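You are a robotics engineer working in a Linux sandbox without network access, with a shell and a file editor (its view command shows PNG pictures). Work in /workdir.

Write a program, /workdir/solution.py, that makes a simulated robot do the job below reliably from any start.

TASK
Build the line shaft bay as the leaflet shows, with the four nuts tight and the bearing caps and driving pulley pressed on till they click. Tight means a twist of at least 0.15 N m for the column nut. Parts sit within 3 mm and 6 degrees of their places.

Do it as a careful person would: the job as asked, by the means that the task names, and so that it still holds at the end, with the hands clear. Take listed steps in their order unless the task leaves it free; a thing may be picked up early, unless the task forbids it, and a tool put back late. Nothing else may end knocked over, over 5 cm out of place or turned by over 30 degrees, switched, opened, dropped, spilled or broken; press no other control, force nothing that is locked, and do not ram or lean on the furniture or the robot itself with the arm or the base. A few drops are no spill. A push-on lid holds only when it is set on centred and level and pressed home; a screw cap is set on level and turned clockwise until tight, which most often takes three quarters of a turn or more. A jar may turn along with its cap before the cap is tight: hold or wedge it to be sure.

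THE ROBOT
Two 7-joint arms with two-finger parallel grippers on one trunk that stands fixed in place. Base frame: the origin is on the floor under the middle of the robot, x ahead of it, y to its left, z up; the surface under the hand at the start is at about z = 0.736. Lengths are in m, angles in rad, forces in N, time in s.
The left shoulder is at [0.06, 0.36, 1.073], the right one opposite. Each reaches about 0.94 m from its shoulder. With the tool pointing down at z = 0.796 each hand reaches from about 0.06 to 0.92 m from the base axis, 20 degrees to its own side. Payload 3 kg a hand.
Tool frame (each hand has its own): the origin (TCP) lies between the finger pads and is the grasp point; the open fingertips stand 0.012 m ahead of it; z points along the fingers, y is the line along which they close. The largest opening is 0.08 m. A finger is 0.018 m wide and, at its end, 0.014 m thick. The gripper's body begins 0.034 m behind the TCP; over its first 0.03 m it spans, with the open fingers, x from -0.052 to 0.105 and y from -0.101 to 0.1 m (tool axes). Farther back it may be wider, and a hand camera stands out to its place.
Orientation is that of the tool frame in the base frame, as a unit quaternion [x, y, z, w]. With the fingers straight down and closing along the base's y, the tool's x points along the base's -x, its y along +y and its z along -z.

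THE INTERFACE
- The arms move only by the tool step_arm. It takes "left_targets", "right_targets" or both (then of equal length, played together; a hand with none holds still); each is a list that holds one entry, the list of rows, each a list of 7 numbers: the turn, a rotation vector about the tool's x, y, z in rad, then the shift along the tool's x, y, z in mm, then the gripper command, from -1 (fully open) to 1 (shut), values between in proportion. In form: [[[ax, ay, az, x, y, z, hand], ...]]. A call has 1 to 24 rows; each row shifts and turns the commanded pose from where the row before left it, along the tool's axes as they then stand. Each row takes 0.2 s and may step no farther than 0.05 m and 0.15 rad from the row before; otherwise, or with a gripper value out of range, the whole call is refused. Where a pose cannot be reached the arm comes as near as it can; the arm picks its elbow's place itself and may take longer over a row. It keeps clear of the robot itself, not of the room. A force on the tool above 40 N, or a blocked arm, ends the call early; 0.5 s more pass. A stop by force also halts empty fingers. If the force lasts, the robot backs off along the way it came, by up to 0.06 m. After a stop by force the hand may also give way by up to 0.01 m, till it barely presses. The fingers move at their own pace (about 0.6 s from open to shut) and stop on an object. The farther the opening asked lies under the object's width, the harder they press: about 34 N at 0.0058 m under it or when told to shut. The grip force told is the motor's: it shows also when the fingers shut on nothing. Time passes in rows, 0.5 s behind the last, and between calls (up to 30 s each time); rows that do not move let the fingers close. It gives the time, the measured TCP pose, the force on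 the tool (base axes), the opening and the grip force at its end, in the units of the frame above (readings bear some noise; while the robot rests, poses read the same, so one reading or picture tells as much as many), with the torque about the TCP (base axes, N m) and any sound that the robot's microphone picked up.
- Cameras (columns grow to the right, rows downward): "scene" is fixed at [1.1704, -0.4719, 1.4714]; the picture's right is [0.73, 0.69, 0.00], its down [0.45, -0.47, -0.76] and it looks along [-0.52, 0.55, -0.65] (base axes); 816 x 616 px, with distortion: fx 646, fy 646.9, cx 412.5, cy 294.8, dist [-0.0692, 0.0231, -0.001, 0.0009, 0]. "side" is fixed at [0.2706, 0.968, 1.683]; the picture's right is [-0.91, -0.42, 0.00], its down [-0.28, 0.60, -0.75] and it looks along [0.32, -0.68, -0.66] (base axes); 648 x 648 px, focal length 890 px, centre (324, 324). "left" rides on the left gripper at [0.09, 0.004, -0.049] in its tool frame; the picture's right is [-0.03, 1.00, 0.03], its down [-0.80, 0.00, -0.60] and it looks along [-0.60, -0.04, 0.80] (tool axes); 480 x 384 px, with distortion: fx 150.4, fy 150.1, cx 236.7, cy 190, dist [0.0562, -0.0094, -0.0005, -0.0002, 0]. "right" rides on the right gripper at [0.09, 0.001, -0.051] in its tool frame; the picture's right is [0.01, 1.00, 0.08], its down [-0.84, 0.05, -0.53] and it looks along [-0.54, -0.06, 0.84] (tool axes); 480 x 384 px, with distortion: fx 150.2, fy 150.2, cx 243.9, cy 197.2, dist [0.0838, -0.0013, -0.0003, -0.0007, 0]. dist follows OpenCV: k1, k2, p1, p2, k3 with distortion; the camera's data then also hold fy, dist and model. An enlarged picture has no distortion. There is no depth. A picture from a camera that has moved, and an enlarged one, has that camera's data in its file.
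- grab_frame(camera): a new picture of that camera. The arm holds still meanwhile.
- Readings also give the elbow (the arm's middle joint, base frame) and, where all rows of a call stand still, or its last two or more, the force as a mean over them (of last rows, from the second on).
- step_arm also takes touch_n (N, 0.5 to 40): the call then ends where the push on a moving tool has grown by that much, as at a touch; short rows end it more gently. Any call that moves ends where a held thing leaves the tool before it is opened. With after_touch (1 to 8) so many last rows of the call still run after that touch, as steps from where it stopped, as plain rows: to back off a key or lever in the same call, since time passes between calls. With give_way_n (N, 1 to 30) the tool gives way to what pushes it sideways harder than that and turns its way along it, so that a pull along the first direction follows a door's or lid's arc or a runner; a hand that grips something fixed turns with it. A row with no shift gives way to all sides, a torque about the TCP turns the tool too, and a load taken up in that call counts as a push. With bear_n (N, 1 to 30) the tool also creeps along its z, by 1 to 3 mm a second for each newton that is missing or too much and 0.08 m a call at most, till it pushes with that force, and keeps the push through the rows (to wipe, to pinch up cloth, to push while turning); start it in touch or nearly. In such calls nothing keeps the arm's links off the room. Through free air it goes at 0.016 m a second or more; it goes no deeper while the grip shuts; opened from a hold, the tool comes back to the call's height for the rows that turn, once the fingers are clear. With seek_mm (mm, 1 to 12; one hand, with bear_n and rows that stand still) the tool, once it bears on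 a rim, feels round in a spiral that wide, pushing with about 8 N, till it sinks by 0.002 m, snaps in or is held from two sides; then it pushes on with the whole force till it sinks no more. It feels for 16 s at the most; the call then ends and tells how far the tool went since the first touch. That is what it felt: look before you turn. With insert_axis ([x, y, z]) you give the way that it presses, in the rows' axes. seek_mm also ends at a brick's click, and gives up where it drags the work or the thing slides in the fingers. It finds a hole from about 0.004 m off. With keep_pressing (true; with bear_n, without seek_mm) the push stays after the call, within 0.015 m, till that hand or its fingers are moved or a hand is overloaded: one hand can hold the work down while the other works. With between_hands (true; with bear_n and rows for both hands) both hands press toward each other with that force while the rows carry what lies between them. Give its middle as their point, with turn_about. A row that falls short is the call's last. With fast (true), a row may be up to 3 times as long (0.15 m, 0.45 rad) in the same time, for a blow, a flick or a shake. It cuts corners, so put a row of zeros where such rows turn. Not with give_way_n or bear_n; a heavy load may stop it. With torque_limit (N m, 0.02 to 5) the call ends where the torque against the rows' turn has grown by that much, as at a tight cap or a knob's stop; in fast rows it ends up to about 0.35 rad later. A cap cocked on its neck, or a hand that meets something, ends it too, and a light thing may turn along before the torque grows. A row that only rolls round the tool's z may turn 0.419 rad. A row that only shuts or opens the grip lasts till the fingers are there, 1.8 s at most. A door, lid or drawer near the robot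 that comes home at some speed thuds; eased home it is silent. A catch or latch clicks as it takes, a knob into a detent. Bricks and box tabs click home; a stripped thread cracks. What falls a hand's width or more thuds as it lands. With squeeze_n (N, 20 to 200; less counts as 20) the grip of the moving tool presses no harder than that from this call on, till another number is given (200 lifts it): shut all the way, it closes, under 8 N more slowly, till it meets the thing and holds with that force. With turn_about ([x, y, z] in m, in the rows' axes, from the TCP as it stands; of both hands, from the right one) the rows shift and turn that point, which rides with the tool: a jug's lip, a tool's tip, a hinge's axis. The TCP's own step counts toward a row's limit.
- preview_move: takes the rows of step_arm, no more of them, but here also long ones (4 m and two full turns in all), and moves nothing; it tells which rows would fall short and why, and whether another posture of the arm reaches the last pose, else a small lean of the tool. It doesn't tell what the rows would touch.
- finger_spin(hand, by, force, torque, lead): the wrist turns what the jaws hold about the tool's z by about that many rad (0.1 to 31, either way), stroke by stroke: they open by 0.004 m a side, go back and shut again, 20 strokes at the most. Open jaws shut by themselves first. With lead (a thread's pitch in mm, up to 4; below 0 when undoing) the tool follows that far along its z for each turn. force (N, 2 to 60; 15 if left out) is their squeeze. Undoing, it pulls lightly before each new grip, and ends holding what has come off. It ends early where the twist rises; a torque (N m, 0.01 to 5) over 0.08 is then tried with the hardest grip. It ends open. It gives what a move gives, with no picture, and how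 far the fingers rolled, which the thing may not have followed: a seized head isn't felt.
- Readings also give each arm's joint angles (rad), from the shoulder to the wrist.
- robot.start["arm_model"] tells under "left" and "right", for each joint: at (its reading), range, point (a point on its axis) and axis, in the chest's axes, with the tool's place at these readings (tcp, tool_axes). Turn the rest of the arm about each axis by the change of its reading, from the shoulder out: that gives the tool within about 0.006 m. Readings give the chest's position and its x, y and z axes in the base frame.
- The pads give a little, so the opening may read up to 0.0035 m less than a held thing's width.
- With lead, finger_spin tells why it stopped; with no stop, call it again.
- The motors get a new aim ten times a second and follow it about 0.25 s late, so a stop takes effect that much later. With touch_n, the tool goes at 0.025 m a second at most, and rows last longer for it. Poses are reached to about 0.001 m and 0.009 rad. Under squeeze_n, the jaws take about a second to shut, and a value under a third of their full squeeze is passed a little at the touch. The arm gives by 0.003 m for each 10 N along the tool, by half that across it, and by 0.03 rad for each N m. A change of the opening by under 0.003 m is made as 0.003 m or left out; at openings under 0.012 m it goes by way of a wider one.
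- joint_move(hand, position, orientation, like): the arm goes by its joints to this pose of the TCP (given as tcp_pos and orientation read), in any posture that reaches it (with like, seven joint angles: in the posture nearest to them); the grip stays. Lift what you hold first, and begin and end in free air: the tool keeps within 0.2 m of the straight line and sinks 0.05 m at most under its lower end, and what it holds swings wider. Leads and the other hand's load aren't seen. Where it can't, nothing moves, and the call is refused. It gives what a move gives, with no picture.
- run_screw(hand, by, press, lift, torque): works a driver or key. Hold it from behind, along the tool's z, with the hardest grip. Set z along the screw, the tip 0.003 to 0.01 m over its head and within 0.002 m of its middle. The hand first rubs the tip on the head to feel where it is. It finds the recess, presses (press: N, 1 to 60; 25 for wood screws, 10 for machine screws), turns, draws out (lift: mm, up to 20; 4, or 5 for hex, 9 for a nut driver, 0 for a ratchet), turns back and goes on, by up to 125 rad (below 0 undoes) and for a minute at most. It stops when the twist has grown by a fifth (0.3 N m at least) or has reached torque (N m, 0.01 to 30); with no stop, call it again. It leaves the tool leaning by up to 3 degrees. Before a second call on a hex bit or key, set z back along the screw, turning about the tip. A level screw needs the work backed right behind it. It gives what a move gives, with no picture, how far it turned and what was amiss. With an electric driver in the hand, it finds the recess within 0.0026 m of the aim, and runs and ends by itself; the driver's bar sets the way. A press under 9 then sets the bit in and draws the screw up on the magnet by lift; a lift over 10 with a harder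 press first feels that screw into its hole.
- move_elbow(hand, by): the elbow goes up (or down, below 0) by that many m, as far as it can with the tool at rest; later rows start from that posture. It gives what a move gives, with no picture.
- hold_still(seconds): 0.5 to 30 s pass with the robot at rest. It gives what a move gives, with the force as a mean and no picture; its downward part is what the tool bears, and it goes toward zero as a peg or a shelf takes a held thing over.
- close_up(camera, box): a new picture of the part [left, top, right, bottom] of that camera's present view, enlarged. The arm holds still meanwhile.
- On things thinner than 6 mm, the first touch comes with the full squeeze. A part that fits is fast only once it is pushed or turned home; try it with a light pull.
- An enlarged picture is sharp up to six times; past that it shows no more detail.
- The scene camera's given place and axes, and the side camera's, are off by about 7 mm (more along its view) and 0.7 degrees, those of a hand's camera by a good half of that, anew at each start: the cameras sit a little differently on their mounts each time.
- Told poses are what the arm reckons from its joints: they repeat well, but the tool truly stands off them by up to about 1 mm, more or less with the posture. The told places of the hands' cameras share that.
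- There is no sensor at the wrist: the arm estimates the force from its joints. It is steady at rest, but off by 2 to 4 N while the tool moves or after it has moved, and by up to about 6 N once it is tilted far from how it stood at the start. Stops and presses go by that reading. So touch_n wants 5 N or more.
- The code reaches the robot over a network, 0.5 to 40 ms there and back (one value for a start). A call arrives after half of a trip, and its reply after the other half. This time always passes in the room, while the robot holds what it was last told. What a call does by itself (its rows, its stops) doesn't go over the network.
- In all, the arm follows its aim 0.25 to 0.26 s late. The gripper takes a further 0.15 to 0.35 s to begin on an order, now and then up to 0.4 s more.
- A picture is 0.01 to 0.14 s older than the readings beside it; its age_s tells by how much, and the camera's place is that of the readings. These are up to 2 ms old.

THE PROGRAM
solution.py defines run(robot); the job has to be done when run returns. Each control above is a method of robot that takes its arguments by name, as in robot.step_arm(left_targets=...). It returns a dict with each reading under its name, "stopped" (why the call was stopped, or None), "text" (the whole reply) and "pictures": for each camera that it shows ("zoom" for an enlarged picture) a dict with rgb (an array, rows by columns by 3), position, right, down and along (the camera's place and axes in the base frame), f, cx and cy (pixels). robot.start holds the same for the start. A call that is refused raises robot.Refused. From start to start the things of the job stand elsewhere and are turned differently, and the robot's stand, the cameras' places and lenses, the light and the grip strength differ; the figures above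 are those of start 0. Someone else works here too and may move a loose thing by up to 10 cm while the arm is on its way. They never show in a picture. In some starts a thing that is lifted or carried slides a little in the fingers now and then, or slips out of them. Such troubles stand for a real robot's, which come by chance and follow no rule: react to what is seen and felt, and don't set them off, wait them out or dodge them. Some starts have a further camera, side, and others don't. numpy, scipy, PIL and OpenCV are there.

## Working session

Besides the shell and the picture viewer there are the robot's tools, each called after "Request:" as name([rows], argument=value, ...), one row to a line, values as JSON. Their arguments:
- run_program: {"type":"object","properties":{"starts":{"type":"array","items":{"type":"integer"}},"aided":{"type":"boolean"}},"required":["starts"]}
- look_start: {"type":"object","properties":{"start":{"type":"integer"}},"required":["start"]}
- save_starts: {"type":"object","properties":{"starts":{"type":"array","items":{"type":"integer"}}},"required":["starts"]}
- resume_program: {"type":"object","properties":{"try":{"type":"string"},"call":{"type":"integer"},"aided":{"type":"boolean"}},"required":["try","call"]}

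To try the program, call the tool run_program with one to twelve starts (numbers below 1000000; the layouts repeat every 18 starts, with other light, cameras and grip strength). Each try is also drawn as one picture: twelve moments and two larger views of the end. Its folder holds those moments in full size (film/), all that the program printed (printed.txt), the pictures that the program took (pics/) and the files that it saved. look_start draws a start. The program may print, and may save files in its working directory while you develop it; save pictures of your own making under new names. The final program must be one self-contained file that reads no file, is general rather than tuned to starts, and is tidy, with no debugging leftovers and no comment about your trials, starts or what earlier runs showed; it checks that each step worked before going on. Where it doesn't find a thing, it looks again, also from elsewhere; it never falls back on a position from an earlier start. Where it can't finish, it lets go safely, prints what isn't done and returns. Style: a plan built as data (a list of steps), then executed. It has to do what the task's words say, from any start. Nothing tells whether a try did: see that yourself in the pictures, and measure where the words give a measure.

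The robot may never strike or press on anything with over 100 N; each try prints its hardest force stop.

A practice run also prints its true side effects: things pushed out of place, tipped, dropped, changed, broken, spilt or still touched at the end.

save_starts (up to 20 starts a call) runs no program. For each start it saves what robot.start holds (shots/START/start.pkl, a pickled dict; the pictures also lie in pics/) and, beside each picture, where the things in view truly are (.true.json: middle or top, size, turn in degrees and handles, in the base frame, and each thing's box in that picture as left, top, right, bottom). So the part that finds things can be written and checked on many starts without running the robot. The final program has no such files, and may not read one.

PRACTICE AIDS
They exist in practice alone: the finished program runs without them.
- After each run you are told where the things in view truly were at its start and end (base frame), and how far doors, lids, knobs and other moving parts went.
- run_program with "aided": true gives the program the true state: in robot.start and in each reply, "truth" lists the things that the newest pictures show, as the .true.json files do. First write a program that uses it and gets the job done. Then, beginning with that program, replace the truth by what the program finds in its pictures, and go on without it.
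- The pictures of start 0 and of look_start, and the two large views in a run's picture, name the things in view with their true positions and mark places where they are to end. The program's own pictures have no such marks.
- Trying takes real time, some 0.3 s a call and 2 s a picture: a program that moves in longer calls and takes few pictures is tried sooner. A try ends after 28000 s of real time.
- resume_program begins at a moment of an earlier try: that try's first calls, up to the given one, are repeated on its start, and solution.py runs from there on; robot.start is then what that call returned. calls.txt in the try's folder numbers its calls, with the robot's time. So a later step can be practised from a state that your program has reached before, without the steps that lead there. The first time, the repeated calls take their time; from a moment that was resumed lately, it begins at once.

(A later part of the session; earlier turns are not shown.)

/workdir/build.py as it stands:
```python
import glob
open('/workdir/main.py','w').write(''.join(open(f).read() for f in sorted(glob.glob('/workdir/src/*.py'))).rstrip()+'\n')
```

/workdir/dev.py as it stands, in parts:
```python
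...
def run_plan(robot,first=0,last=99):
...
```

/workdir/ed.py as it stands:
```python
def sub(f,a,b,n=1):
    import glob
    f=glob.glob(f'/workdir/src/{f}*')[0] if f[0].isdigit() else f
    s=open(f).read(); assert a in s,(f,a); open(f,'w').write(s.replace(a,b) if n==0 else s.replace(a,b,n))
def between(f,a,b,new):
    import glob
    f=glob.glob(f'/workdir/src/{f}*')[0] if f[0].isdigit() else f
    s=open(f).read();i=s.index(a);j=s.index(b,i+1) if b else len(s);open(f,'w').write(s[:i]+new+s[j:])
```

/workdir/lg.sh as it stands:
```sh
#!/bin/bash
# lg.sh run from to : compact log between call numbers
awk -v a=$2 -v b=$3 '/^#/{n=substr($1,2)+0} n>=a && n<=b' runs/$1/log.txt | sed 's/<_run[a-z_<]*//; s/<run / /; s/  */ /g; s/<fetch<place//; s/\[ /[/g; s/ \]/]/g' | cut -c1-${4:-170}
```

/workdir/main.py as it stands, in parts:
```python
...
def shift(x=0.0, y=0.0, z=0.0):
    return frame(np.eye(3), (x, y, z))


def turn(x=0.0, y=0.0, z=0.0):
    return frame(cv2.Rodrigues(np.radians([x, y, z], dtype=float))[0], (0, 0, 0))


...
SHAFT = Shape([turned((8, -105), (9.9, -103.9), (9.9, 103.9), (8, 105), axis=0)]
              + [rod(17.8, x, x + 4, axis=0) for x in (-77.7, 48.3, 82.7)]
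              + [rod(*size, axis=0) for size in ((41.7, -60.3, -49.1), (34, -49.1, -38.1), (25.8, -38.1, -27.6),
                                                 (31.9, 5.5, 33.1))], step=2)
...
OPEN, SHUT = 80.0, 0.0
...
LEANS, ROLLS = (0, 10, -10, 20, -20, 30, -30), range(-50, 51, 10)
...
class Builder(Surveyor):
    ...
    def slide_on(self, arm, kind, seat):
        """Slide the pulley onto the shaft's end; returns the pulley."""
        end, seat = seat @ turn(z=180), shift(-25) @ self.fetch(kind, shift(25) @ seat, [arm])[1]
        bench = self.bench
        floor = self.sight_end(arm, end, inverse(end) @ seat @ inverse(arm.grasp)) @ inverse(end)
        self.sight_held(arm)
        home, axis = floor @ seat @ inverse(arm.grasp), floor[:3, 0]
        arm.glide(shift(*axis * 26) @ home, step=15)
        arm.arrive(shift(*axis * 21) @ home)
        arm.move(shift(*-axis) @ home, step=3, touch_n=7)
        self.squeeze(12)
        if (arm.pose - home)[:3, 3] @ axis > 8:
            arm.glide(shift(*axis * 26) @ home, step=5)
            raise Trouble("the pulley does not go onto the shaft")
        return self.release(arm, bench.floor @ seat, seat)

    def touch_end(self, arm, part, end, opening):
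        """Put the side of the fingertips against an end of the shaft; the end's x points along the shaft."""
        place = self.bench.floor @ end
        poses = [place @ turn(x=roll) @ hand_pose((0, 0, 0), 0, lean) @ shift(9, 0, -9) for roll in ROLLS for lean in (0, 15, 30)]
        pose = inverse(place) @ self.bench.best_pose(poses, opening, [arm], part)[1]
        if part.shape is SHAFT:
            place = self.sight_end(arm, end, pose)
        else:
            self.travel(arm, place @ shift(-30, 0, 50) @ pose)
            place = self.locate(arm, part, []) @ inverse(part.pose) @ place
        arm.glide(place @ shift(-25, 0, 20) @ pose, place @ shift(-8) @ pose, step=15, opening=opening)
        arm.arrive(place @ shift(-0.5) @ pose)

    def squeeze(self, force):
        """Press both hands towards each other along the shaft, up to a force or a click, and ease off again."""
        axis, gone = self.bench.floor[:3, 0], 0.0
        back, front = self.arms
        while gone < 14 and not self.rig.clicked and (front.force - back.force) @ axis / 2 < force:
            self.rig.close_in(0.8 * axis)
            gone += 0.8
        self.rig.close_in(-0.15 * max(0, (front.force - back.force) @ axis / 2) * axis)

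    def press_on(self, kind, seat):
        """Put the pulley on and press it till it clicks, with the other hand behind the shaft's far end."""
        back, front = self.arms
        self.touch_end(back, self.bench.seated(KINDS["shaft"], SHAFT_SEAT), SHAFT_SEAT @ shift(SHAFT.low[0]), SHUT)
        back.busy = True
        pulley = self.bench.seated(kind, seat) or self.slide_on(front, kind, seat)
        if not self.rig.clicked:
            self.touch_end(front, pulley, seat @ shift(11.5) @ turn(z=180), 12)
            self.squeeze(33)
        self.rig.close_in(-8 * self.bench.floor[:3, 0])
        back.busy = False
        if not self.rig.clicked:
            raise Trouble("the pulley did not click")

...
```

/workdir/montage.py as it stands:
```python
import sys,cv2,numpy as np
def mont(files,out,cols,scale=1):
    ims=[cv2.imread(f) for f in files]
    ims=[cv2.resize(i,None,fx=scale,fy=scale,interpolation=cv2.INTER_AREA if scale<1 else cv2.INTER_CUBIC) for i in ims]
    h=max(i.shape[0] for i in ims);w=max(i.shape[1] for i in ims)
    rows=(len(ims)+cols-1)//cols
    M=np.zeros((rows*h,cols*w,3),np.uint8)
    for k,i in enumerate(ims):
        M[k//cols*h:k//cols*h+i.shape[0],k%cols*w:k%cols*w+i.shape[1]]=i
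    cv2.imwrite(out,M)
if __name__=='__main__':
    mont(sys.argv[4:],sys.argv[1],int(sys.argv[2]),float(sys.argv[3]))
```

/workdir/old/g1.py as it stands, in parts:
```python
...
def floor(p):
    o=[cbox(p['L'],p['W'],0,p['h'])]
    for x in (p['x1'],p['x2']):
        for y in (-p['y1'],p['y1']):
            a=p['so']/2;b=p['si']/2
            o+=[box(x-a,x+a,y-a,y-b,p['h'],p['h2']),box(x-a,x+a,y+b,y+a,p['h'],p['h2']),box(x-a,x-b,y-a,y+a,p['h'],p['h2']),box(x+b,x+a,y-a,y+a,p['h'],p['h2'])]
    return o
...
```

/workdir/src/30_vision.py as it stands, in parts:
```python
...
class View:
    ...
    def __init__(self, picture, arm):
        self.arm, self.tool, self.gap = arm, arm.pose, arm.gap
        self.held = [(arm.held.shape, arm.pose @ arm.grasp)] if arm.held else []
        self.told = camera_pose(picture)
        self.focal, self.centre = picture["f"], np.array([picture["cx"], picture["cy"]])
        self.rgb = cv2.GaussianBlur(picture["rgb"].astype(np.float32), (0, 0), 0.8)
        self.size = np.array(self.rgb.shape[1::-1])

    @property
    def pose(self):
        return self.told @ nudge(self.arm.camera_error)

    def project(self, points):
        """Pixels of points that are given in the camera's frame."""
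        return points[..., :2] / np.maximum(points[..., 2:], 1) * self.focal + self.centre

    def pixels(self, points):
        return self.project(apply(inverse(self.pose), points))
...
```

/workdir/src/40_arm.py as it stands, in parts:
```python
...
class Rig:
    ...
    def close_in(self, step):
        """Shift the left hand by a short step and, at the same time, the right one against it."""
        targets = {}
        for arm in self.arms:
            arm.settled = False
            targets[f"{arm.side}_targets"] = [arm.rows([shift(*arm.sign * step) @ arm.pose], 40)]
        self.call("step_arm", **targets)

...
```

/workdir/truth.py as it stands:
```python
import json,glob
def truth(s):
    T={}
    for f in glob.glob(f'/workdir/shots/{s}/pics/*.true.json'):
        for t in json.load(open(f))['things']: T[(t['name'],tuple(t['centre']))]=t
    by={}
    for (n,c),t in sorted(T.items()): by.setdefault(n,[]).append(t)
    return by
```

```bash
cd /workdir && ls runs | tail -12 && ./lg.sh 022_start5 921 1040 230
```

```text
019_start1
020_start0
020_start2
020_start7
020_start9
021_start2
022_start0
022_start12
022_start14
022_start15
022_start3
022_start5
#921 t1244 step r snap_on p[760.9 -289.9 962.7] F[-1.7 1.3 -1.2] M0.12 g0.0/30 
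== saved 17 call 921 real 1162
===== 17 driving pulley
#922 t1246 step r go<rest<travel p[762.1 -289.3 1059.3] F[-1.5 0.6 -0.8] M0.06 g0.0/29 J[0. 0.5 0.1 1.4 -0.1 1.3 -0.4]
#923 t1249 step r go<rest<travel p[429.2 -558.9 1061.] F[-1.2 1.1 0.4] M0.06 g0.0/29 J[-0.3 -0.4 -0.2 2.5 -0.1 1. -0.4]
#924 t1250 step r go<rest<travel p[430.3 -559.8 1058.8] F[-2.6 1. 0.4] M0.03 g0.0/30 J[-0.3 -0.4 -0.2 2.5 -0.1 1. -0.4]
#925 t1254 step l go<travel<sight_end p[782.5 -72.8 1056.6] F[-1.2 -1. -1.4] M0.09 g38.7/0 J[0.6 0.8 0. 1.1 -0.3 0.8 -0.9]
#926 t1255 step l go<travel<sight_end p[781.1 -73.9 980.8] F[-1.7 -0.9 -2.4] M0.18 g38.7/0 J[0.6 0.8 0. 1.2 -0.4 0.7 -0.9]
#927 t1256 hold l look<sight_seat<sight_end p[781.1 -73.7 980.8] F[-1.9 -0.7 -2.3] M0.16 g38.7/0 
 fit291 sight_seat<sight_end<touch_end SHAFT met 0.63 len 77 x [0.33 0.54 -0.6 0. 0. 0.]
#929 t1258 step l sight_end<touch_end<press_on p[710.8 -74.2 949.4] F[-0.4 0. -1.2] M0.15 g38.7/0 
#930 t1259 hold l look<sight_seat<sight_end p[711.4 -74.3 949.7] F[-0.5 0.1 -1.3] M0.12 g38.7/0 
 fit292 sight_seat<sight_end<touch_end SHAFT met 0.73 len 137 x [1.29 0.63 -1.43 0. 0. 0.]
#932 t1262 step l touch_end<press_on p[778. -106.2 912.9] F[-2.1 0.9 -1.7] M0.18 g0.0/30 
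#933 t1262 step l arrive<touch_end<press_on p[776.7 -114. 913.5] F[-2.3 1. -2.5] M0.03 g0.0/30 
#934 t1266 step r go<travel<take p[578.9 -321.3 1059.6] F[-2.1 0.3 0.8] M0.02 g0.0/30 J[0.2 -0.1 -0.1 2.2 -0. 1. -1.8]
#935 t1267 step r go<travel<take p[579.1 -321. 864.3] F[-2.1 0.2 0.2] M-0.04 g0.0/29 J[0.1 0.3 -0.1 2.3 0. 0.5 -1.9]
#936 t1268 step r take<fetch<slide_on p[579. -321.3 863.8] F[-1.6 -0.1 -0.4] M-0.05 g74.1/0 
#937 t1270 hold r look<sight<take p[579. -321.3 863.8] F[-1.5 0. -0.5] M-0.05 g74.1/0 
 fit293 sight<take<fetch PULLEY met 0.75 len 222 x [0.27 0.45 -0.36 0. 0. -0.01]
 fit294 sight<take<fetch PULLEY met 0.75 len 222 x [0.26 0.45 -0.36 0. 0. -2.95]
 fit295 sight<take<fetch PULLEY met 0.75 len 222 x [-0.72 0.44 -0.34 0. 0. 2.91]
#939 t1271 step r take<fetch<slide_on p[578.9 -321.7 818.5] F[-1.3 0.5 -0.1] M0.16 g74.1/0 
#940 t1272 hold r look<sight<take p[578.8 -321.7 818.5] F[-1.4 0.5 -0.5] M0.17 g74.1/0 
 fit296 sight<take<fetch PULLEY met 0.67 len 443 x [0.12 -1.2 0.73 0. 0. 0.04]
#942 t1273 step r arrive<take<fetch p[578.9 -322. 784.4] F[-2. 0.4 0.1] M0.13 g74.1/0 
#943 t1274 step r take<fetch<slide_on p[578.7 -322.3 784.4] F[-1.9 0.5 -0.3] M0.10 g50.7/38 
#944 t1276 step r take<fetch<slide_on p[578.8 -322.4 809.4] F[-2. 0.2 -2.] M0.10 g50.7/38 
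#945 t1277 hold r sight_held<take<fetch p[578.8 -322.3 809.2] F[-2.1 0.4 -1.9] M0.10 g50.7/38 
 fit297 sight_held<take<fetch PULLEY met 0.83 len 204 x [0.38 -0.09 0.02 0.01 0.49 0.02]
#947 t1278 step r go<travel<sight_end p[578. -322.5 976.3] F[-2.3 1.2 -2.7] M0.06 g50.7/38 J[0.1 0. -0. 2.3 -0. 0.8 -1.8]
#948 t1280 step r go<travel<sight_end p[751.4 -362. 977.4] F[-3.2 2.1 -0.7] M-0.09 g50.7/38 J[0.1 0.5 -0.1 1.6 0.1 1. -1.5]
#949 t1281 hold r look<sight_seat<sight_end p[750.9 -361.7 977.2] F[-2.4 1.7 -0.9] M-0.10 g50.7/38 
 fit298 sight_seat<sight_end<slide_on SHAFT met 0.72 len 19 x [0.31 0.87 -0.04 0. 0. 0.]
#951 t1282 step r sight_end<slide_on<press_on p[682.1 -341.9 947.7] F[-1.2 1.5 -1.8] M0.09 g50.7/38 
#952 t1283 hold r look<sight_seat<sight_end p[682.4 -342.3 947.7] F[-0.9 1.4 -1.6] M0.07 g50.7/38 
 fit299 sight_seat<sight_end<slide_on SHAFT met 0.72 len 113 x [0.3 0.9 -0.38 0. 0. 0.]
 fit300 sight_held<slide_on<press_on PULLEY met 0.81 len 206 x [-0.02 -0.17 -0.18 0.02 -0.06 -0.]
#955 t1285 step r slide_on<press_on p[753.2 -347.7 911.7] F[-3.3 1.4 -0.7] M-0.03 g50.7/38 
#956 t1286 step r arrive<slide_on<press_on p[754. -342.8 911.] F[-2.7 0.4 -1.6] M0.02 g50.7/38 
#957 t1288 step r slide_on<press_on {'touch_n': 7} p[756.5 -321.1 910.9] F[-2.1 -1.3 -1.4] M0.09 g50.7/38 
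#958 t1288 step l squeeze<slide_on<press_on p[777.7 -113.8 913.6] F[-1.4 1.1 -0.9] M0.08 g0.0/30 R p[756.3 -321.3 910.9] F[-2. -2. -1.6] g50.7
#959 t1289 step l squeeze<slide_on<press_on p[777.6 -113.8 913.6] F[-1.6 2.1 -1.] M0.07 g0.0/30 R p[756.1 -321.2 910.9] F[-1.6 -3.2 -1.5] g50.7
#960 t1290 step l squeeze<slide_on<press_on p[778.2 -113.9 913.5] F[-2.3 4.2 -0.8] M0.07 g0.0/30 R p[756. -321.2 910.9] F[-2.5 -4.9 -1.5] g50.7
#961 t1290 step l squeeze<slide_on<press_on p[778. -113.9 913.5] F[-1.5 5.1 -0.3] M0.07 g0.0/29 R p[756.3 -321.2 910.9] F[-3.1 -6.1 -1.2] g50.7
#962 t1291 step l squeeze<slide_on<press_on p[778.4 -114.2 913.2] F[-2.7 7.6 -0.4] M0.03 g0.0/29 R p[756.7 -321.3 910.9] F[-2.7 -7.9 -1.] g50.7
#963 t1292 step l squeeze<slide_on<press_on p[778.4 -114.2 913.2] F[-2.5 7.4 -0.6] M0.05 g0.0/29 R p[756.6 -321.3 910.9] F[-2.8 -7.9 -1.1] g50.7
#964 t1293 step l squeeze<slide_on<press_on p[778.8 -114.3 913.1] F[-3.2 9.5 0.] M0.06 g0.0/30 R p[756.8 -321.4 910.9] F[-4.1 -9.4 -0.9] g50.7
#965 t1293 step l squeeze<slide_on<press_on p[778.9 -114.4 913.2] F[-3.5 11.2 -0.8] M0.05 g0.0/29 R p[756.7 -321.3 910.9] F[-3.5 -11.5 -1.1] g50.7
#966 t1294 step l squeeze<slide_on<press_on p[779.1 -114.4 913.1] F[-3.4 12.9 0.3] M0.06 g0.0/29 R p[756.8 -321.3 910.9] F[-4.8 -13. -0.8] g50.7
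#967 t1295 step l squeeze<slide_on<press_on p[778.7 -114.3 913.1] F[-0.8 9.1 -1.5] M0.10 g0.0/30 R p[756.9 -321.4 910.9] F[-4.1 -9.4 -1.] g50.7
#968 t1296 step r release<slide_on<press_on p[756.5 -315.6 911.] F[-2. 0.8 -0.5] M0.01 g58.8/0 
#969 t1297 step r release<slide_on<press_on p[756.8 -315.6 956.8] F[-2.1 0.4 -2.4] M0.05 g58.8/0 
#970 t1298 step r go<travel<touch_end p[756.9 -315.9 964.9] F[-2.9 -0.2 -0.5] M-0.01 g58.8/0 J[0.1 0.6 -0.1 1.5 0.1 1. -1.4]
#971 t1298 step r go<travel<touch_end p[749.9 -371.4 966.] F[-1.7 1.6 0.] M0.03 g58.8/0 J[0.1 0.5 -0.1 1.6 0.1 1. -1.5]
#972 t1300 hold r look<locate<touch_end p[750.1 -371.8 966.3] F[-1.5 1. -0.2] M0.03 g58.8/0 
 fit301 locate<touch_end<press_on PULLEY met 0.42 len 220 x [1.3 1.42 0.08 0. 0. 0.]
 fit302 locate<touch_end<press_on PULLEY met 0.38 len 220 x [0.26 -1.36 -0.52 0. 0. 0.]
 fit303 locate<touch_end<press_on PULLEY met 0.36 len 220 x [0.15 -1.29 1.17 0. 0. 0.]
 fit304 locate<touch_end<press_on PULLEY met 0.37 len 220 x [0.06 -0.83 2.55 0. 0. 0.]
 fit305 locate<touch_end<press_on PULLEY met 0.42 len 220 x [1.29 1.31 -1.77 0. 0. 0.]
#974 t1302 step r touch_end<press_on p[752.9 -347.8 915.8] F[-1.4 -0.9 -0.3] M0.06 g11.7/0 
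#975 t1303 step r arrive<touch_end<press_on p[754.3 -344.2 915.7] F[-2.3 -4.2 -0.1] M0.12 g11.7/0 
#976 t1304 step r arrive<touch_end<press_on p[754.3 -343. 915.8] F[-1.8 -6.2 -1.2] M0.15 g11.7/0 
#977 t1304 step r arrive<touch_end<press_on p[754.2 -342.3 915.7] F[-1.4 -7.4 0.] M0.14 g11.7/0 
#978 t1305 step l squeeze<press_on p[778.3 -116.3 913.6] F[0.2 6. -0.4] M0.20 g0.0/30 R p[754.7 -342.6 915.8] F[-2.8 -8.4 1.1] g11.7
#979 t1306 step l squeeze<press_on p[778.2 -116.3 913.6] F[0.2 7.4 -0.3] M0.20 g0.0/29 R p[754.4 -342.6 915.8] F[-2.4 -9.3 -0.9] g11.7
#980 t1306 step l squeeze<press_on p[778.6 -116.3 913.5] F[-1.1 8.9 0.3] M0.20 g0.0/30 R p[754.5 -342.6 915.9] F[-2.8 -10.7 1.] g11.7
#981 t1307 step l squeeze<press_on p[778.7 -116.3 913.4] F[-1.5 10.4 0.7] M0.20 g0.0/30 R p[754.4 -342.5 915.9] F[-2.5 -12.9 0.7] g11.7
#982 t1308 step l squeeze<press_on p[778.8 -116.3 913.3] F[-1.4 12.2 1.] M0.20 g0.0/30 R p[754.4 -342.5 915.9] F[-3.4 -14.5 0.9] g11.7
#983 t1308 step l squeeze<press_on p[778.8 -116.4 913.3] F[-1.1 13.3 1.5] M0.20 g0.0/30 R p[754.4 -342.6 915.9] F[-3.4 -14.6 0.8] g11.7
#984 t1309 step l squeeze<press_on p[778.8 -116.4 913.3] F[-1.3 15.1 1.6] M0.20 g0.0/29 R p[754.5 -342.5 915.9] F[-3. -16.7 0.8] g11.7
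#985 t1310 step l squeeze<press_on p[779.3 -116.5 913.1] F[-2.4 16. 0.9] M0.19 g0.0/30 R p[754.5 -342.5 915.9] F[-3.8 -18.1 0.8] g11.7
#986 t1310 step l squeeze<press_on p[779.3 -116.4 913.1] F[-0.8 16.4 0.1] M0.19 g0.0/30 R p[754.9 -342.4 915.9] F[-4.6 -19.4 1.] g11.7
#987 t1311 step l squeeze<press_on p[779.7 -116.6 912.9] F[-1.1 18.2 -0.3] M0.22 g0.0/30 R p[754.9 -342.6 916.] F[-4.4 -19.7 0.8] g11.7
#988 t1312 step l squeeze<press_on p[779.7 -116.6 912.9] F[-0.7 19.8 0.] M0.21 g0.0/30 R p[754.8 -342.5 916.] F[-4.5 -21.7 1.] g11.7
#989 t1313 step l squeeze<press_on p[780. -116.6 913.] F[-2.9 22.8 0.3] M0.20 g0.0/30 R p[754.9 -342.6 916.] F[-5.6 -23.7 1.2] g11.7
#990 t1313 step l squeeze<press_on p[780.1 -116.5 913.] F[-3.2 23.4 0.6] M0.19 g0.0/30 R p[754.7 -342.4 916.] F[-4.9 -25.1 1.3] g11.7
#991 t1314 step l squeeze<press_on p[780.2 -116.6 913.] F[-3.4 24.7 0.4] M0.19 g0.0/29 R p[754.6 -342.5 916.] F[-5. -25.5 1.1] g11.7
#992 t1315 step l squeeze<press_on p[780.3 -116.7 913.1] F[-3.6 26.6 0.7] M0.19 g0.0/29 R p[754.7 -342.6 916.] F[-5.7 -27.3 1.2] g11.7
#993 t1315 step l squeeze<press_on p[780.3 -116.8 913.1] F[-3.6 28.4 2.3] M0.19 g0.0/30 R p[754.9 -342.7 916.] F[-6.5 -28.8 1.5] g11.7
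#994 t1316 step l squeeze<press_on p[780.9 -117.1 913.2] F[-3.3 29.9 2.5] M0.22 g0.0/29 R p[754.8 -342.7 916.] F[-6.2 -30.7 1.4] g11.7
#995 t1317 step l squeeze<press_on p[780.9 -117.2 913.2] F[-3.3 31.1 2.3] M0.21 g0.0/30 R p[754.8 -342.8 916.] F[-6.3 -31.1 1.4] g11.7
#996 t1318 step l squeeze<press_on p[780.4 -116.9 912.9] F[-3.3 22.4 0.9] M0.24 g0.0/30 R p[755. -342.7 916.] F[-5.3 -23.4 1.2] g11.7
#997 t1318 step l press_on p[778.9 -116.2 912.7] F[0.4 7.4 -1.1] M0.21 g0.0/29 R p[754.5 -342.2 915.9] F[-2. -10.3 0.4] g11.7
!! driving pulley: the pulley did not click
#998 t1320 step l let_go<recover p[776.4 -120.6 953.8] F[-2.1 -0.4 -1.6] M-0.04 g8.1/0 
#999 t1322 step r let_go<recover p[754.2 -337. 955.6] F[-2.2 0.1 -0.6] M-0.04 g19.5/0 
#1000 t1323 step r go<rest<travel p[754.4 -338. 1059.1] F[-1.3 -0.3 -1.1] M0.14 g19.5/0 J[0.1 0.5 -0.1 1.4 0.1 1.2 -1.5]
#1001 t1326 step r go<rest<travel p[430.1 -559.4 1059.] F[-2. 1.7 0.3] M-0.07 g19.5/0 J[-0.1 -0.4 -0.4 2.5 -0.2 1. -0.4]
#1002 t1327 step l go<travel<sight_end p[776.7 -120.5 980.] F[-2.1 -0.1 -1.9] M0.13 g8.1/0 J[0.6 1. 0. 1. -0.4 0.8 -0.9]
#1003 t1328 step l go<travel<sight_end p[781. -74.5 979.2] F[-0.9 -1.2 -1.8] M0.13 g8.1/0 J[0.6 0.8 0. 1.2 -0.4 0.7 -0.9]
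#1004 t1329 step l go<travel<sight_end p[782.2 -72. 980.2] F[-1. -1.6 -2.] M0.09 g8.1/0 J[0.6 0.8 0. 1.2 -0.4 0.7 -0.9]
#1005 t1330 hold l look<sight_seat<sight_end p[782.1 -72. 980.] F[-0.9 -1.5 -1.9] M0.08 g8.1/0 
 fit306 sight_seat<sight_end<touch_end SHAFT met 0.71 len 57 x [-0.98 -0.01 -0.66 0. 0. 0.]
#1007 t1331 step l sight_end<touch_end<press_on p[710.6 -74.4 949.2] F[-0.4 -0.5 -2.4] M0.04 g8.1/0 
#1008 t1332 hold l look<sight_seat<sight_end p[710.8 -74.5 949.4] F[-0.6 -0.4 -2.1] M0.03 g8.1/0 
 fit307 sight_seat<sight_end<touch_end SHAFT met 0.81 len 113 x [0.23 0.01 -1.56 0. 0. 0.]
#1010 t1335 step l touch_end<press_on p[778.3 -105. 912.9] F[-2.8 0.6 -0.8] M0.14 g0.0/29 
#1011 t1336 step l arrive<touch_end<press_on p[777.1 -112.2 913.2] F[-1.8 -1.1 -1.5] M0.16 g0.0/30 
#1012 t1339 step r go<travel<touch_end p[749.1 -371.9 1061.1] F[-2.6 1. -1.1] M0.02 g19.5/0 J[0.1 0.5 -0.2 1.5 0.1 1.2 -1.5]
#1013 t1340 step r go<travel<touch_end p[749.8 -371.5 964.5] F[-2.2 0.3 0.] M0.05 g19.5/0 J[0.1 0.5 -0.1 1.6 0.1 1. -1.5]
#1014 t1341 hold r look<locate<touch_end p[749.8 -371.5 964.5] F[-2.1 0.3 -0.5] M0.02 g19.5/0 
 fit308 locate<touch_end<press_on PULLEY met 0.79 len 160 x [1.38 0.47 -0.35 0. 0. 0.]
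 fit309 locate<touch_end<press_on PULLEY met 0.79 len 160 x [1.38 0.5 1.61 0. 0. 0.]
 fit310 locate<touch_end<press_on PULLEY met 0.19 len 170 x [0.11 0.27 0.73 0. 0. 0.]
 fit311 locate<touch_end<press_on PULLEY met 0.18 len 172 x [0.38 0.28 2.32 0. 0. 0.]
 fit312 locate<touch_end<press_on PULLEY met 0.71 len 158 x [1.35 0.27 -2.13 0. 0. 0.]
#1016 t1343 step r touch_end<press_on p[753.8 -349.6 915.3] F[-2.3 -1.5 0.9] M0.06 g11.7/0 
#1017 t1343 step r arrive<touch_end<press_on p[754.3 -342.7 915.6] F[-2.7 0. 0.2] M0.12 g11.7/0 
#1018 t1344 step l squeeze<press_on p[776.5 -113.1 913.2] F[-1.7 0.3 -1.1] M0.09 g0.0/29 R p[753.9 -341.3 915.8] F[-2.4 -0.3 -0.2] g11.7
#1019 t1345 step l squeeze<press_on p[776.9 -114.6 913.2] F[-1.4 1. -1.5] M0.08 g0.0/29 R p[753.9 -341.3 915.7] F[-2.5 -0.3 -0.2] g11.7
#1020 t1345 step l squeeze<press_on p[776.9 -114.6 913.] F[-1.1 2.3 -1.2] M0.08 g0.0/29 R p[754.4 -340.9 915.9] F[-2.9 -1.9 0.5] g11.7
#1021 t1346 step l squeeze<press_on p[776.9 -114.6 913.] F[-1.4 2.9 -1.2] M0.09 g0.0/30 R p[754.3 -340.6 916.2] F[-2.2 -3.6 0.3] g11.7
#1022 t1347 step l squeeze<press_on p[777.4 -114.7 913.] F[-2.1 5.3 -0.9] M0.08 g0.0/30 R p[754.2 -340.6 916.2] F[-3.2 -5.7 0.6] g11.7
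#1023 t1348 step l squeeze<press_on p[777.3 -114.6 912.9] F[-0.8 5.7 -1.2] M0.10 g0.0/29 R p[754.3 -340.6 916.2] F[-3.6 -6.9 0.2] g11.7
#1024 t1348 step l squeeze<press_on p[777.8 -114.8 912.8] F[-1.2 8. -1.2] M0.08 g0.0/29 R p[754.3 -340.8 916.1] F[-3. -8.1 -0.4] g11.7
#1025 t1349 step l squeeze<press_on p[777.8 -114.8 912.8] F[-1.3 8. -0.8] M0.08 g0.0/30 R p[754.5 -340.8 916.1] F[-2.9 -8.4 0.1] g11.7
#1026 t1350 step l squeeze<press_on p[778.2 -114.9 912.8] F[-1.7 10.1 -0.7] M0.06 g0.0/29 R p[754.6 -340.8 916.1] F[-3.7 -10.2 0.2] g11.7
#1027 t1351 step l squeeze<press_on p[778.3 -114.9 912.7] F[-1.9 11.9 -0.3] M0.07 g0.0/29 R p[755. -341.2 916.] F[-4.4 -11.9 0.5] g11.7
#1028 t1351 step l squeeze<press_on p[778.3 -115.2 912.6] F[-2.3 14.1 0.4] M0.06 g0.0/29 R p[754.6 -341.2 916.] F[-4.2 -13.7 0.1] g11.7
#1029 t1352 step l squeeze<press_on p[778.3 -115.3 912.6] F[-2. 15.2 0.4] M0.08 g0.0/29 R p[754.6 -341.4 916.] F[-4.3 -14.1 0.3] g11.7
#1030 t1353 step l squeeze<press_on p[778.3 -115.2 912.6] F[-2.1 15.5 0.4] M0.08 g0.0/30 R p[754.9 -341.3 916.] F[-5. -15.4 0.5] g11.7
#1031 t1354 step l squeeze<press_on p[778.3 -115.2 912.6] F[-1.9 17.4 0.7] M0.08 g0.0/29 R p[754.9 -341.3 916.] F[-4.6 -17.6 0.4] g11.7
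#1032 t1354 step l squeeze<press_on p[778.8 -115.4 912.4] F[-2.5 19.7 0.5] M0.08 g0.0/30 R p[755. -341.4 916.] F[-5.6 -19.3 0.6] g11.7
#1033 t1355 step l squeeze<press_on p[778.8 -115.4 912.3] F[-2.5 19.6 0.7] M0.08 g0.0/30 R p[755. -341.4 916.] F[-5.6 -19.3 0.6] g11.7
#1034 t1356 step l squeeze<press_on p[779.1 -115.3 912.6] F[-2.7 21.3 0.2] M0.03 g0.0/30 R p[754.8 -341.3 916.] F[-5.2 -21.3 0.6] g11.7
#1035 t1356 step l squeeze<press_on p[779.2 -115.3 912.6] F[-3.1 23. 0.3] M0.03 g0.0/29 R p[754.8 -341.3 916.1] F[-5.8 -23.1 1.] g11.7
#1036 t1357 step l squeeze<press_on p[778.9 -115.2 912.5] F[-1.4 16.8 0.5] M0.03 g0.0/29 R p[754.7 -341.3 916.] F[-4.5 -17.6 0.2] g11.7
#1037 t1358 step l press_on p[776.5 -114.8 912.5] F[-0.5 3.3 -1.3] M-0.02 g0.0/30 R p[754.4 -341.1 916.2] F[-1.7 -3.9 -1.] g11.7
!! driving pulley: the pulley did not click
#1038 t1359 step l let_go<recover p[776.8 -115.2 952.8] F[-1.6 -0.9 -1.4] M0.01 g8.1/0 
#1039 t1361 step r let_go<recover p[754.6 -339.4 955.9] F[-1.7 0.8 -0.7] M0.00 g19.5/0 
#1040 t1362 step r go<rest<travel p[754.4 -339.5 1059.2] F[-1.4 0.3 -1.8] M0.08 g19.5/0 J[0.2 0.5 -0.2 1.4 0.1 1.2 -1.5]
```

```bash
cd /workdir && ls runs/022_start5 runs/022_start5/film && python3 montage.py v/a.png 2 1 runs/022_start5/ov/301.jpg runs/022_start5/ov/308.jpg runs/022_start5/ov/299.jpg runs/022_start5/ov/300.jpg; grep -n "snap\b\|heard" runs/022_start5/log.txt | grep -i heard | cut -c1-200; grep -i heard runs/022_start14/log.txt | cut -c1-200;  grep -i heard runs/022_start0/log.txt | cut -c1-250
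```

```text
runs/022_start5:
calls.txt
film
film.png
log.txt
ov
pics
printed.txt
solution.py

runs/022_start5/film:
00_0s.png
01_49s.png
02_98s.png
03_140s.png
04_221s.png
05_341s.png
06_525s.png
07_692s.png
08_854s.png
09_998s.png
10_1227s.png
11_1490s.png
955:#881 t1205 step r snap_on<_run_module_as_main {'bear_n': 20} p[ 780.2 -139.5  948.5] F[-6.4  0.1 16.5] M0.13 g0.0/30 heard: snap
1002:#920 t1243 step r snap_on<_run_module_as_main {'bear_n': 28} p[ 761.5 -288.9  948.5] F[-6.7  0.1 26.5] M-0.04 g0.0/29 heard: snap
#838 t1202 step r snap_on<_run_module_as_main {'bear_n': 28} p[766.5 -54.9 940.6] F[-6.4 -2.  26.5] M0.03 g0.0/28 heard: snap
#901 t1278 step r snap_on<_run_module_as_main {'bear_n': 20} p[ 754.9 -205.2  940.6] F[-7.7  0.3 16.9] M0.04 g0.0/28 heard: snap
#732 t1210 step l go<travel<place  p[718.5 280.7 940.9] F[-0.6 -0.2 -0.2] M-0.13 g0.0/27 J[ 0.7  0.6 -0.7  1.7  0.5  1.  -1.4] | heard: thud | stopped in row 5 (left hand): the held thing left the tool; the commanded pose is now the measured one
#882 t1381 step l snap_on<_run_module_as_main {'bear_n': 28} p[777.3 133.5 936.4] F[-6.3  1.  26.6] M-0.13 g0.0/27 heard: snap
#924 t1428 step r snap_on<_run_module_as_main {'bear_n': 28} p[748.6  -9.6 934.7] F[-6.3 -2.9 26.9] M0.05 g0.0/24 heard: snap
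#987 t1496 step l squeeze<press_on<_run_module_as_main  p[780.7 160.5 901.9] F[ 2.9 12.4  0.4] M-0.07 g0.0/27 heard: snap | R p[739.5 -63.7 902.1] F[ -5.7 -15.2   1.3] g11.4
```

View /workdir/v/a.png

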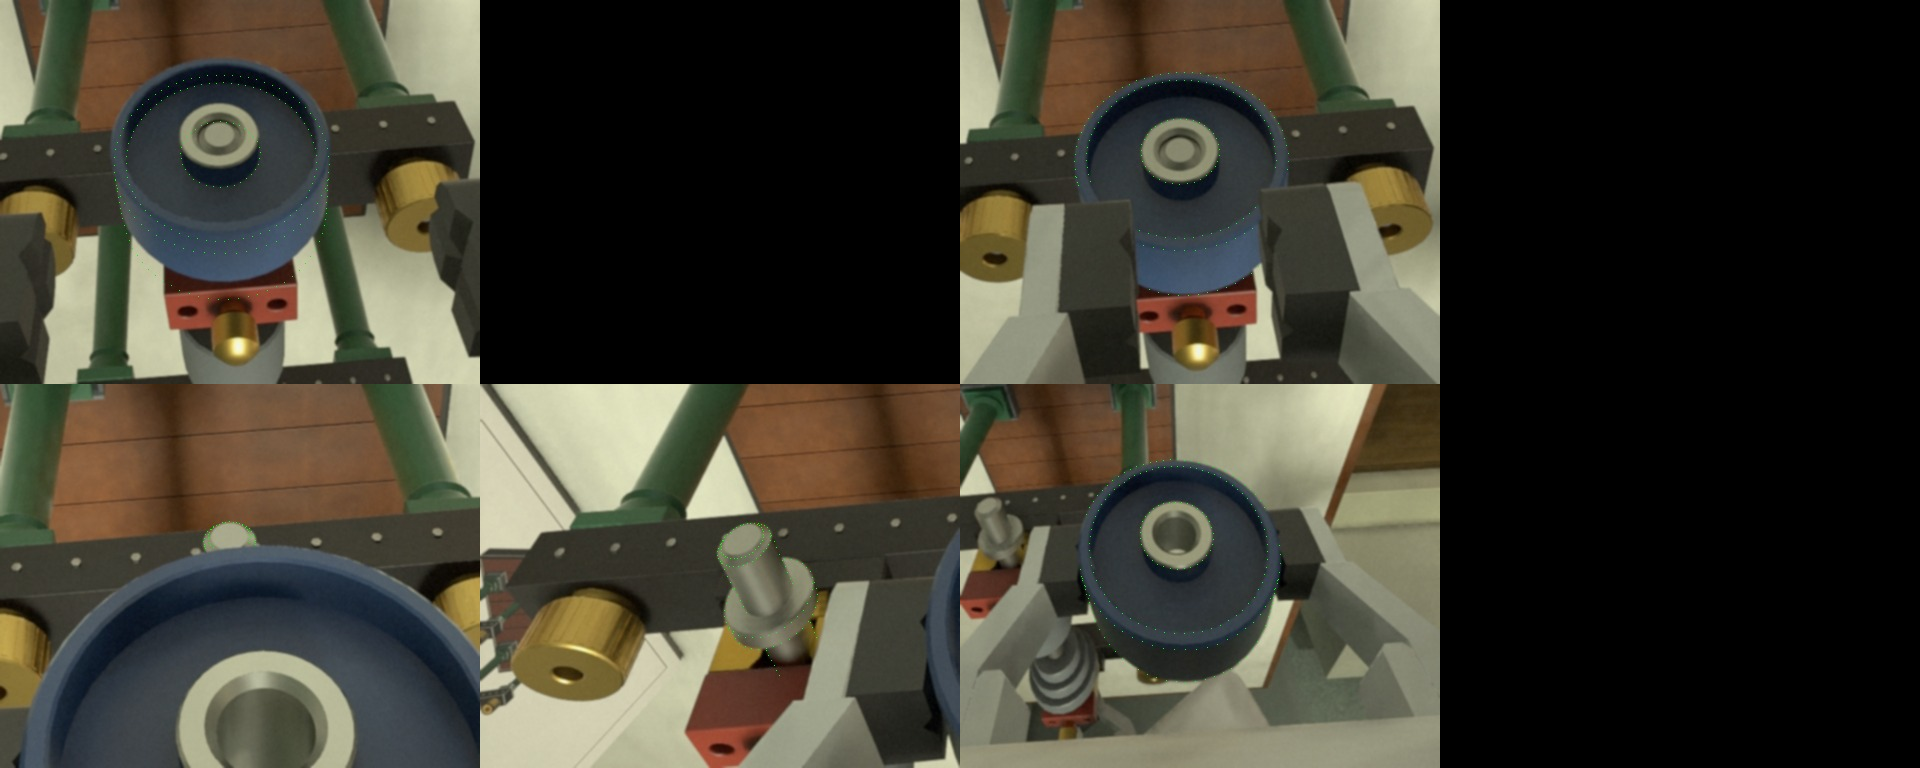

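```bash
cd /workdir && grep -n "saved 17" runs/022_start14/log.txt; for d in runs/*; do [ -f $d/log.txt ] && grep -q "left the tool" $d/log.txt && { echo "== $d"; grep -B7 "left the tool" $d/log.txt | grep "^#" | sed 's/<_run[a-z_<]*//; s/  */ /g' | cut -c1-130 | tail -5; }; done
```

```text
1013:== saved 17 call 902 real 1168
== runs/011_start16
#425 t846 step l arrive<take<put p[695. 96.7 772. ] e[-2.82 -1.57 -2.76] F[-0.3 1.7 1.2] g37.7 
#426 t848 hold l arrive<take<put {'seconds': 0.5} p[694.9 96.6 771.6] e[-2.92 -1.67 -3.16] F[-0.4 2. 0.6] g37.7 
#427 t849 step l set_fingers<take<put p[695. 96.6 771.6] e[-2.82 -1.67 -3.16] F[-0.1 1.8 0.6] g15.7 
#428 t850 hold l take<put<run {'seconds': 0.5} p[695. 96.6 771.6] e[-2.82 -1.67 -3.16] F[-0.3 1.8 0.8] g15.7 
#429 t851 step l take<put<run p[694.7 96.7 791.4] e[-3.12 -1.57 -3.36] F[ 1.4 -1.3 -0.8] g0.0 stopped in row 2 (left hand): the he
== runs/017_start1
#701 t919 step r take<fetch<place p[672.8 -30.8 753.5] F[ 0.2 -0.1 -0.9] M-0.19 g22.9 
#702 t920 hold r take<fetch<place p[672.8 -30.8 753.5] F[ 0.2 -0.1 -1. ] M-0.19 g22.9 
#703 t922 step r take<fetch<place p[672.9 -31.1 778.6] F[0.7 0.2 0.1] M-0.13 g22.9 
#704 t922 hold r sight_held<take<fetch p[672.9 -31.1 778.5] F[0.6 0.3 0.1] M-0.14 g22.9 
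#706 t924 step r go<travel<place p[671.8 -31.5 957.2] F[-0.3 -0.1 0.8] M-0.18 g0.0 heard: thud | stopped in row 5 (right hand): th
== runs/020_start7
#230 t250 step l arrive<take<fetch p[906.4 48.5 859.2] F[-0.9 0. 0. ] M-0.08 g28.2/0 
#231 t251 step l take<fetch<place p[906.2 48.4 857.8] F[-0.4 -0.9 0.2] M-0.02 g5.0/30 
#232 t252 step l take<fetch<place p[906.6 48.6 883.2] F[-2.8 0.5 -1.5] M-0.16 g5.0/30 
#233 t253 hold l sight_held<take<fetch p[906.7 48.6 883.4] F[-2.8 1. -0.8] M-0.23 g5.0/30 
#236 t254 step l go<travel<set_down p[906.8 48.3 899.1] F[-2.5 0.5 -0.7] M-0.03 g0.0/22 stopped in row 1 (left hand): the held thi
== runs/022_start0
#727 t1205 step l arrive<take<fetch p[718.2 280.2 758.6] F[-0.2 -0.4 2.3] M-0.35 g54.3/0 
#728 t1207 step l take<fetch<place p[718.2 280.3 758.5] F[-0.5 -0.3 2.2] M-0.35 g31.5/34 
#729 t1208 step l take<fetch<place p[717.7 280.1 783.6] F[ 0.2 -0.4 0.1] M-0.22 g31.5/34 
#730 t1209 hold l sight_held<take<fetch p[717.8 280.2 783.5] F[ 0. -0.5 0.3] M-0.21 g31.5/34 
#732 t1210 step l go<travel<place p[718.5 280.7 940.9] F[-0.6 -0.2 -0.2] M-0.13 g0.0/27 J[ 0.7 0.6 -0.7 1.7 0.5 1. -1.4] | heard: 
== runs/022_start12
#835 t1293 step l take<fetch<place p[626.1 357.8 773.1] F[ 1.7 -1.7 -0.9] M-0.07 g31.4/36 
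#836 t1294 step l take<fetch<place p[626.3 357.9 797.9] F[ 1.4 -1.8 0.1] M-0.06 g31.4/36 
#837 t1295 hold l sight_held<take<fetch p[626.4 358. 798.4] F[ 1.4 -1.6 -0.4] M-0.12 g31.4/36 
#839 t1297 step l go<travel<place p[625.5 358.7 971.9] F[-0.2 -2.1 -0.8] M0.03 g31.4/36 J[ 0.4 0.2 -0.4 2.2 0.3 0.8 -1.5]
#840 t1300 step l go<travel<place p[806.9 83.7 974.4] F[ 1. -0.2 0. ] M-0.11 g0.0/28 J[ 0.4 1. -0.2 0.9 0.3 1.3 -1.4] | heard: thu
== runs/022_start3
#712 t1076 step r arrive<take<fetch p[643.4 78.4 770.7] F[0.6 1.8 0.9] M0.12 g54.1/0 
#713 t1077 step r take<fetch<place p[643.7 78.4 770.7] F[0.4 1.8 1.6] M0.13 g31.7/31 
#714 t1078 step r take<fetch<place p[643.7 78.2 795.6] F[-1.3 0.4 -0.5] M-0.05 g31.7/31 
#715 t1080 hold r sight_held<take<fetch p[643.7 78.3 795.4] F[-1.4 0.4 -0.5] M-0.07 g31.7/31 
#717 t1081 step r go<travel<place p[643.9 78.9 885.2] F[-0.9 2.8 0.6] M0.10 g0.0/24 J[ 1.2 0.9 -0.7 1.3 0.4 1.1 1.6] | stopped in 
```

```bash
cd /workdir && ls runs | tr '\n' ' '; cat t17.py; cat t12.py | head -60
```

```text
002_start14 003_start14 004_start14 005_start14 006_start14 008_start0 008_start12 008_start21 008_start6 009_start16 010_start16 011_start16 012_start16 013_start16 014_start16 015_start16 016_start0 016_start7 017_start1 018_start1 019_start1 020_start0 020_start2 020_start7 020_start9 021_start2 022_start0 022_start12 022_start14 022_start15 022_start3 022_start5 # how often can a toppled part be recovered by the planner
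from t12 import *
rng=np.random.default_rng(0);import collections
res=collections.Counter()
for s in map(int,sys.argv[1:]):
  for name in ('column','column','column','bearing','cap','nut'):
    B=mk(s);b=B.bench;K=KINDS[name];ps=b.loose(K);p=ps[rng.integers(len(ps))]
    seats=[st[3] for st in PLAN[2:] if st[2] is K]
    for st in PLAN[2:]:
        q=[q for q in b.loose(st[2]) if q is not p]
        if not q: seat=st[3];break
        q[0].seat=st[3];q[0].pose=b.floor@st[3]
    yaw=rng.uniform(0,360);p.pose=level(*p.pose[:3,3],yaw)@shift(-p.shape.middle[2]-12)@K.fallen[0]
    if room_round(p.shape,p.pose,b.cloud(p))<1: continue
    out=[];t=time.time();m=p.middle[:2]
    for i in range(4):
        try: w,d=b.choose(K,seat,b.arms)
        except Trouble: out.append('NONE');break
        out.append(f'{w.arm.side[0]}{w.cost:.0f}w{w.grip.width}');p.pose=w.goal
        if d: break
    print(s,name,m,round(yaw),out,round(time.time()-t),flush=True)
import pickle,time,sys
from main import *
from truth import truth
np.set_printoptions(precision=0,suppress=True,linewidth=200)
class R: pass
PUL={0:(672,-166),1:(546,-286),2:(631,-82),3:(610,-415),4:(620,-230),5:(566,-295),6:(626,-243),7:(514,-418),8:(630,-110),9:(600,-300),10:(622,-402),11:(628,-335),12:(640,-140),13:(570,-341),14:(596,-321),15:(538,-358),16:(562,-336),17:(600,-374)}
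def mk(s):
    r=R();r.start=pickle.load(open(f'shots/{s}/start.pkl','rb'))
    B=Builder(r);b=B.bench
    T=truth(s);f=T['bay floor'][0];z=f['foot_top_z'][0]*1000
    F=level(f['centre'][0]*1000,f['centre'][1]*1000,z,f['yaw'])
    if F[0,1]<0: F=F@turn(z=180)
    b.floor,b.table=F,z
    for n,k in (('bay column','column'),('bay girder','girder'),('column nut','nut'),('shaft bearing','bearing'),('line shaft','shaft'),('bearing cap','cap')):
        for t in T[n]:
            K=KINDS[k];b.parts.append(Thing(K.shape,level(t['centre'][0]*1000,t['centre'][1]*1000,z+K.rest,t['yaw']+90*(k=='shaft')),K))
    K=KINDS['pulley'];b.parts.append(Thing(K.shape,level(*PUL[s%18],z+30,-90),K))
    b.fixtures.append(Thing(LEAFLET,F@shift(-50,180,0)))
    b.top=covered([np.vstack([b.cloud(),apply(F,[(-400,-270,0),(400,-270,0)])])])
    return B
if __name__=='__main__':
  for s in map(int,sys.argv[1:]) if sys.argv[1:] else range(18):
    B=mk(s);b=B.bench;F=b.floor;t0=time.time();out=[]
    for w in iter(b.rescue,None): out.append(f"RESCUE {w.part.kind.name}{w.part.pose[:2,3]}->{w.goal[:2,3]}");w.part.pose=w.goal
    for name,act,K,seat in PLAN[2:]:
        k=K.name
        if not b.loose(K): out.append(k[:3]+':absent');continue
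        for _ in range(3):
            try: w,d=b.choose(K,shift(25*(k=='pulley'))@seat,b.arms[k=='pulley':])
            except Trouble: out.append(k[:3]+':NONE');p=b.loose(K)[0];p.seat=seat;p.pose=F@seat;break
            out.append(f"{k[:1] if d else '>'}:{w.arm.side[0]}{w.cost:.0f}"+('*' if w.grip.width==6 else ''))
            p=w.part;p.pose=w.goal
            if d: p.seat=inverse(F)@w.goal;break
        try:
            if k=='nut':
                a,st=b.stroke(p,shift(*p.pose[:3,3]),33);out.append(f"[{a.side[0]}{7.5*(len(st)-1):.0f}/{tilt_of(st[0]@DOWN):.0f}]")
            if k=='cap':
                top=shift(*apply(p.pose,(0,0,24)));a,q=b.best_pose([top @ hand_pose((0, 0, 0), yaw, lean) @ shift(z=-12) for yaw in AROUND for lean in (0, 10, 20)],0,b.arms,p);out.append(f"[{tilt_of(q@DOWN):.0f}]")
            if k=='pulley':
                p.pose=F@seat;out.append(f"slack{w.arm.slack(F@shift(-25)@p.seat@w.grip.pose):.0f}")
                for a,th,end in ((b.arms[0],b.seated(KINDS['shaft'],SHAFT_SEAT),SHAFT_SEAT@shift(-105)),(b.arms[1],p,seat@shift(11.5)@turn(z=180))):
                    a,q=b.best_pose([F@ end @ turn(x=roll) @ hand_pose((0, 0, 0), 0, lean) @ shift(9, 0, -9) for roll in ROLLS for lean in (0, 15, 30)],0,[a],th);out.append(f"[{tilt_of(q@DOWN):.0f},{a.slack(q):.0f}]")
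        except Trouble as e: out.append('!!'+str(e))
    print(s,' '.join(out),round(time.time()-t0),flush=True)
```

```bash
cd /workdir && python3 - <<'E'
from ed import *
sub('70','self.squeeze(12)','self.squeeze(20)')
sub('70','''    def touch_end(self, arm, part, end, opening):''','''    def touch_end(self, arm, part, end, opening, leans):''')
sub('70','for roll in ROLLS for lean in (0, 15, 30)]','for roll in ROLLS for lean in leans]')
between('70','    def squeeze(','    def press_on','''    def squeeze(self, force):
        """Press both hands towards each other along the shaft, up to a force or a click, and ease off again."""
        axis = self.bench.floor[:3, 0]
        for _ in range(30):
            if self.rig.clicked or self.rig.pinch(axis) > force:
                break
            self.rig.close_in(0.8 * axis)
        for _ in range(2):
            self.rig.close_in(-0.45 * max(0, self.rig.pinch(axis)) * axis)

''')
sub('70','SHAFT_SEAT @ shift(SHAFT.low[0]), SHUT)','SHAFT_SEAT @ shift(SHAFT.low[0]), SHUT, (0, 15, 30))')
sub('70','seat @ shift(11.5) @ turn(z=180), 12)','seat @ shift(11.5) @ turn(z=180), 12, (20, 30))')
sub('40','''    @property
    def clicked''','''    def pinch(self, axis):
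        """The force with which the hands press towards each other along an axis."""
        return sum(-arm.sign * arm.force for arm in self.arms) @ axis / 2

    @property
    def clicked''')
E
python3 build.py; cat > solution.py <<'E'
import sys
sys.path.insert(0,'/workdir')
from dev import *
def run(robot): run_plan(robot,17)
E
ls -la states/5_17.pkl states/14_17.pkl
```

```text
-rw-r--r-- 1 agent agent 1198184 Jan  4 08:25 states/14_17.pkl
-rw-r--r-- 1 agent agent 1198184 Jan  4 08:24 states/5_17.pkl
```

Request:
resume_program(try="022_start5", call=921)

```text
start 5: the program ran to its end; ended at 1530 s after 289 calls; force stops 0; side effects: none; picture: runs/023_start5/film.png
truly, at the start (base frame, m): bay floor middle [0.769, -0.215, 0.764], turned -97.0 degrees; bay column middle [0.75, -0.044, 0.816], turned -109.0 degrees; bay column middle [0.84, 0.028, 0.816], turned -116.0 degrees; bay column middle [0.817, -0.412, 0.816], turned -117.0 degrees; bay column middle [0.775, -0.447, 0.816], turned -74.0 degrees; bay girder middle [0.759, 0.156, 0.76], turned -99.0 degrees; shaft bearing middle [0.647, -0.002, 0.764], turned -93.0 degrees; bay girder middle [0.769, 0.224, 0.76], turned -99.0 degrees; shaft bearing middle [0.798, 0.1, 0.764], turned -89.0 degrees; line shaft middle [0.66, -0.471, 0.782], turned 177.0 degrees; column nut middle [0.559, -0.12, 0.757], turned -131.0 degrees; column nut middle [0.641, -0.112, 0.757], turned -116.0 degrees; column nut middle [0.635, -0.205, 0.757], turned -150.0 degrees; column nut middle [0.53, -0.169, 0.757], turned -80.0 degrees; bearing cap middle [0.629, 0.082, 0.761], turned -77.0 degrees; bearing cap middle [0.715, 0.01, 0.761], turned -103.0 degrees
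truly, at the end (base frame, m): bay floor middle [0.77, -0.215, 0.764], turned -97.0 degrees; bay column middle [0.815, -0.296, 0.836], turned 172.0 degrees; bay column middle [0.706, -0.282, 0.836], turned 171.0 degrees; bay column middle [0.724, -0.134, 0.836], turned -8.0 degrees; bay column middle [0.833, -0.147, 0.836], turned -98.0 degrees; bay girder middle [0.78, -0.14, 0.885], turned 84.0 degrees; shaft bearing middle [0.78, -0.14, 0.905], turned -97.0 degrees; bay girder middle [0.761, -0.29, 0.885], turned 84.0 degrees; shaft bearing middle [0.761, -0.29, 0.905], turned 83.0 degrees; line shaft middle [0.768, -0.229, 0.907], turned 173.0 degrees; column nut middle [0.833, -0.147, 0.898], turned -154.0 degrees; column nut middle [0.706, -0.282, 0.898], turned -129.0 degrees; column nut middle [0.724, -0.134, 0.898], turned -116.0 degrees; column nut middle [0.815, -0.296, 0.898], turned -120.0 degrees; bearing cap middle [0.761, -0.29, 0.924], turned -96.0 degrees; bearing cap middle [0.78, -0.14, 0.924], turned -97.0 degrees
1010 driving pulley: the pulley did not click
1058 driving pulley: the pulley did not click
1106 driving pulley: the pulley did not click
1155 driving pulley: the pulley did not click
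1203 driving pulley: the pulley did not click
1203 FAILED 17
calls 1210 real 1490
```

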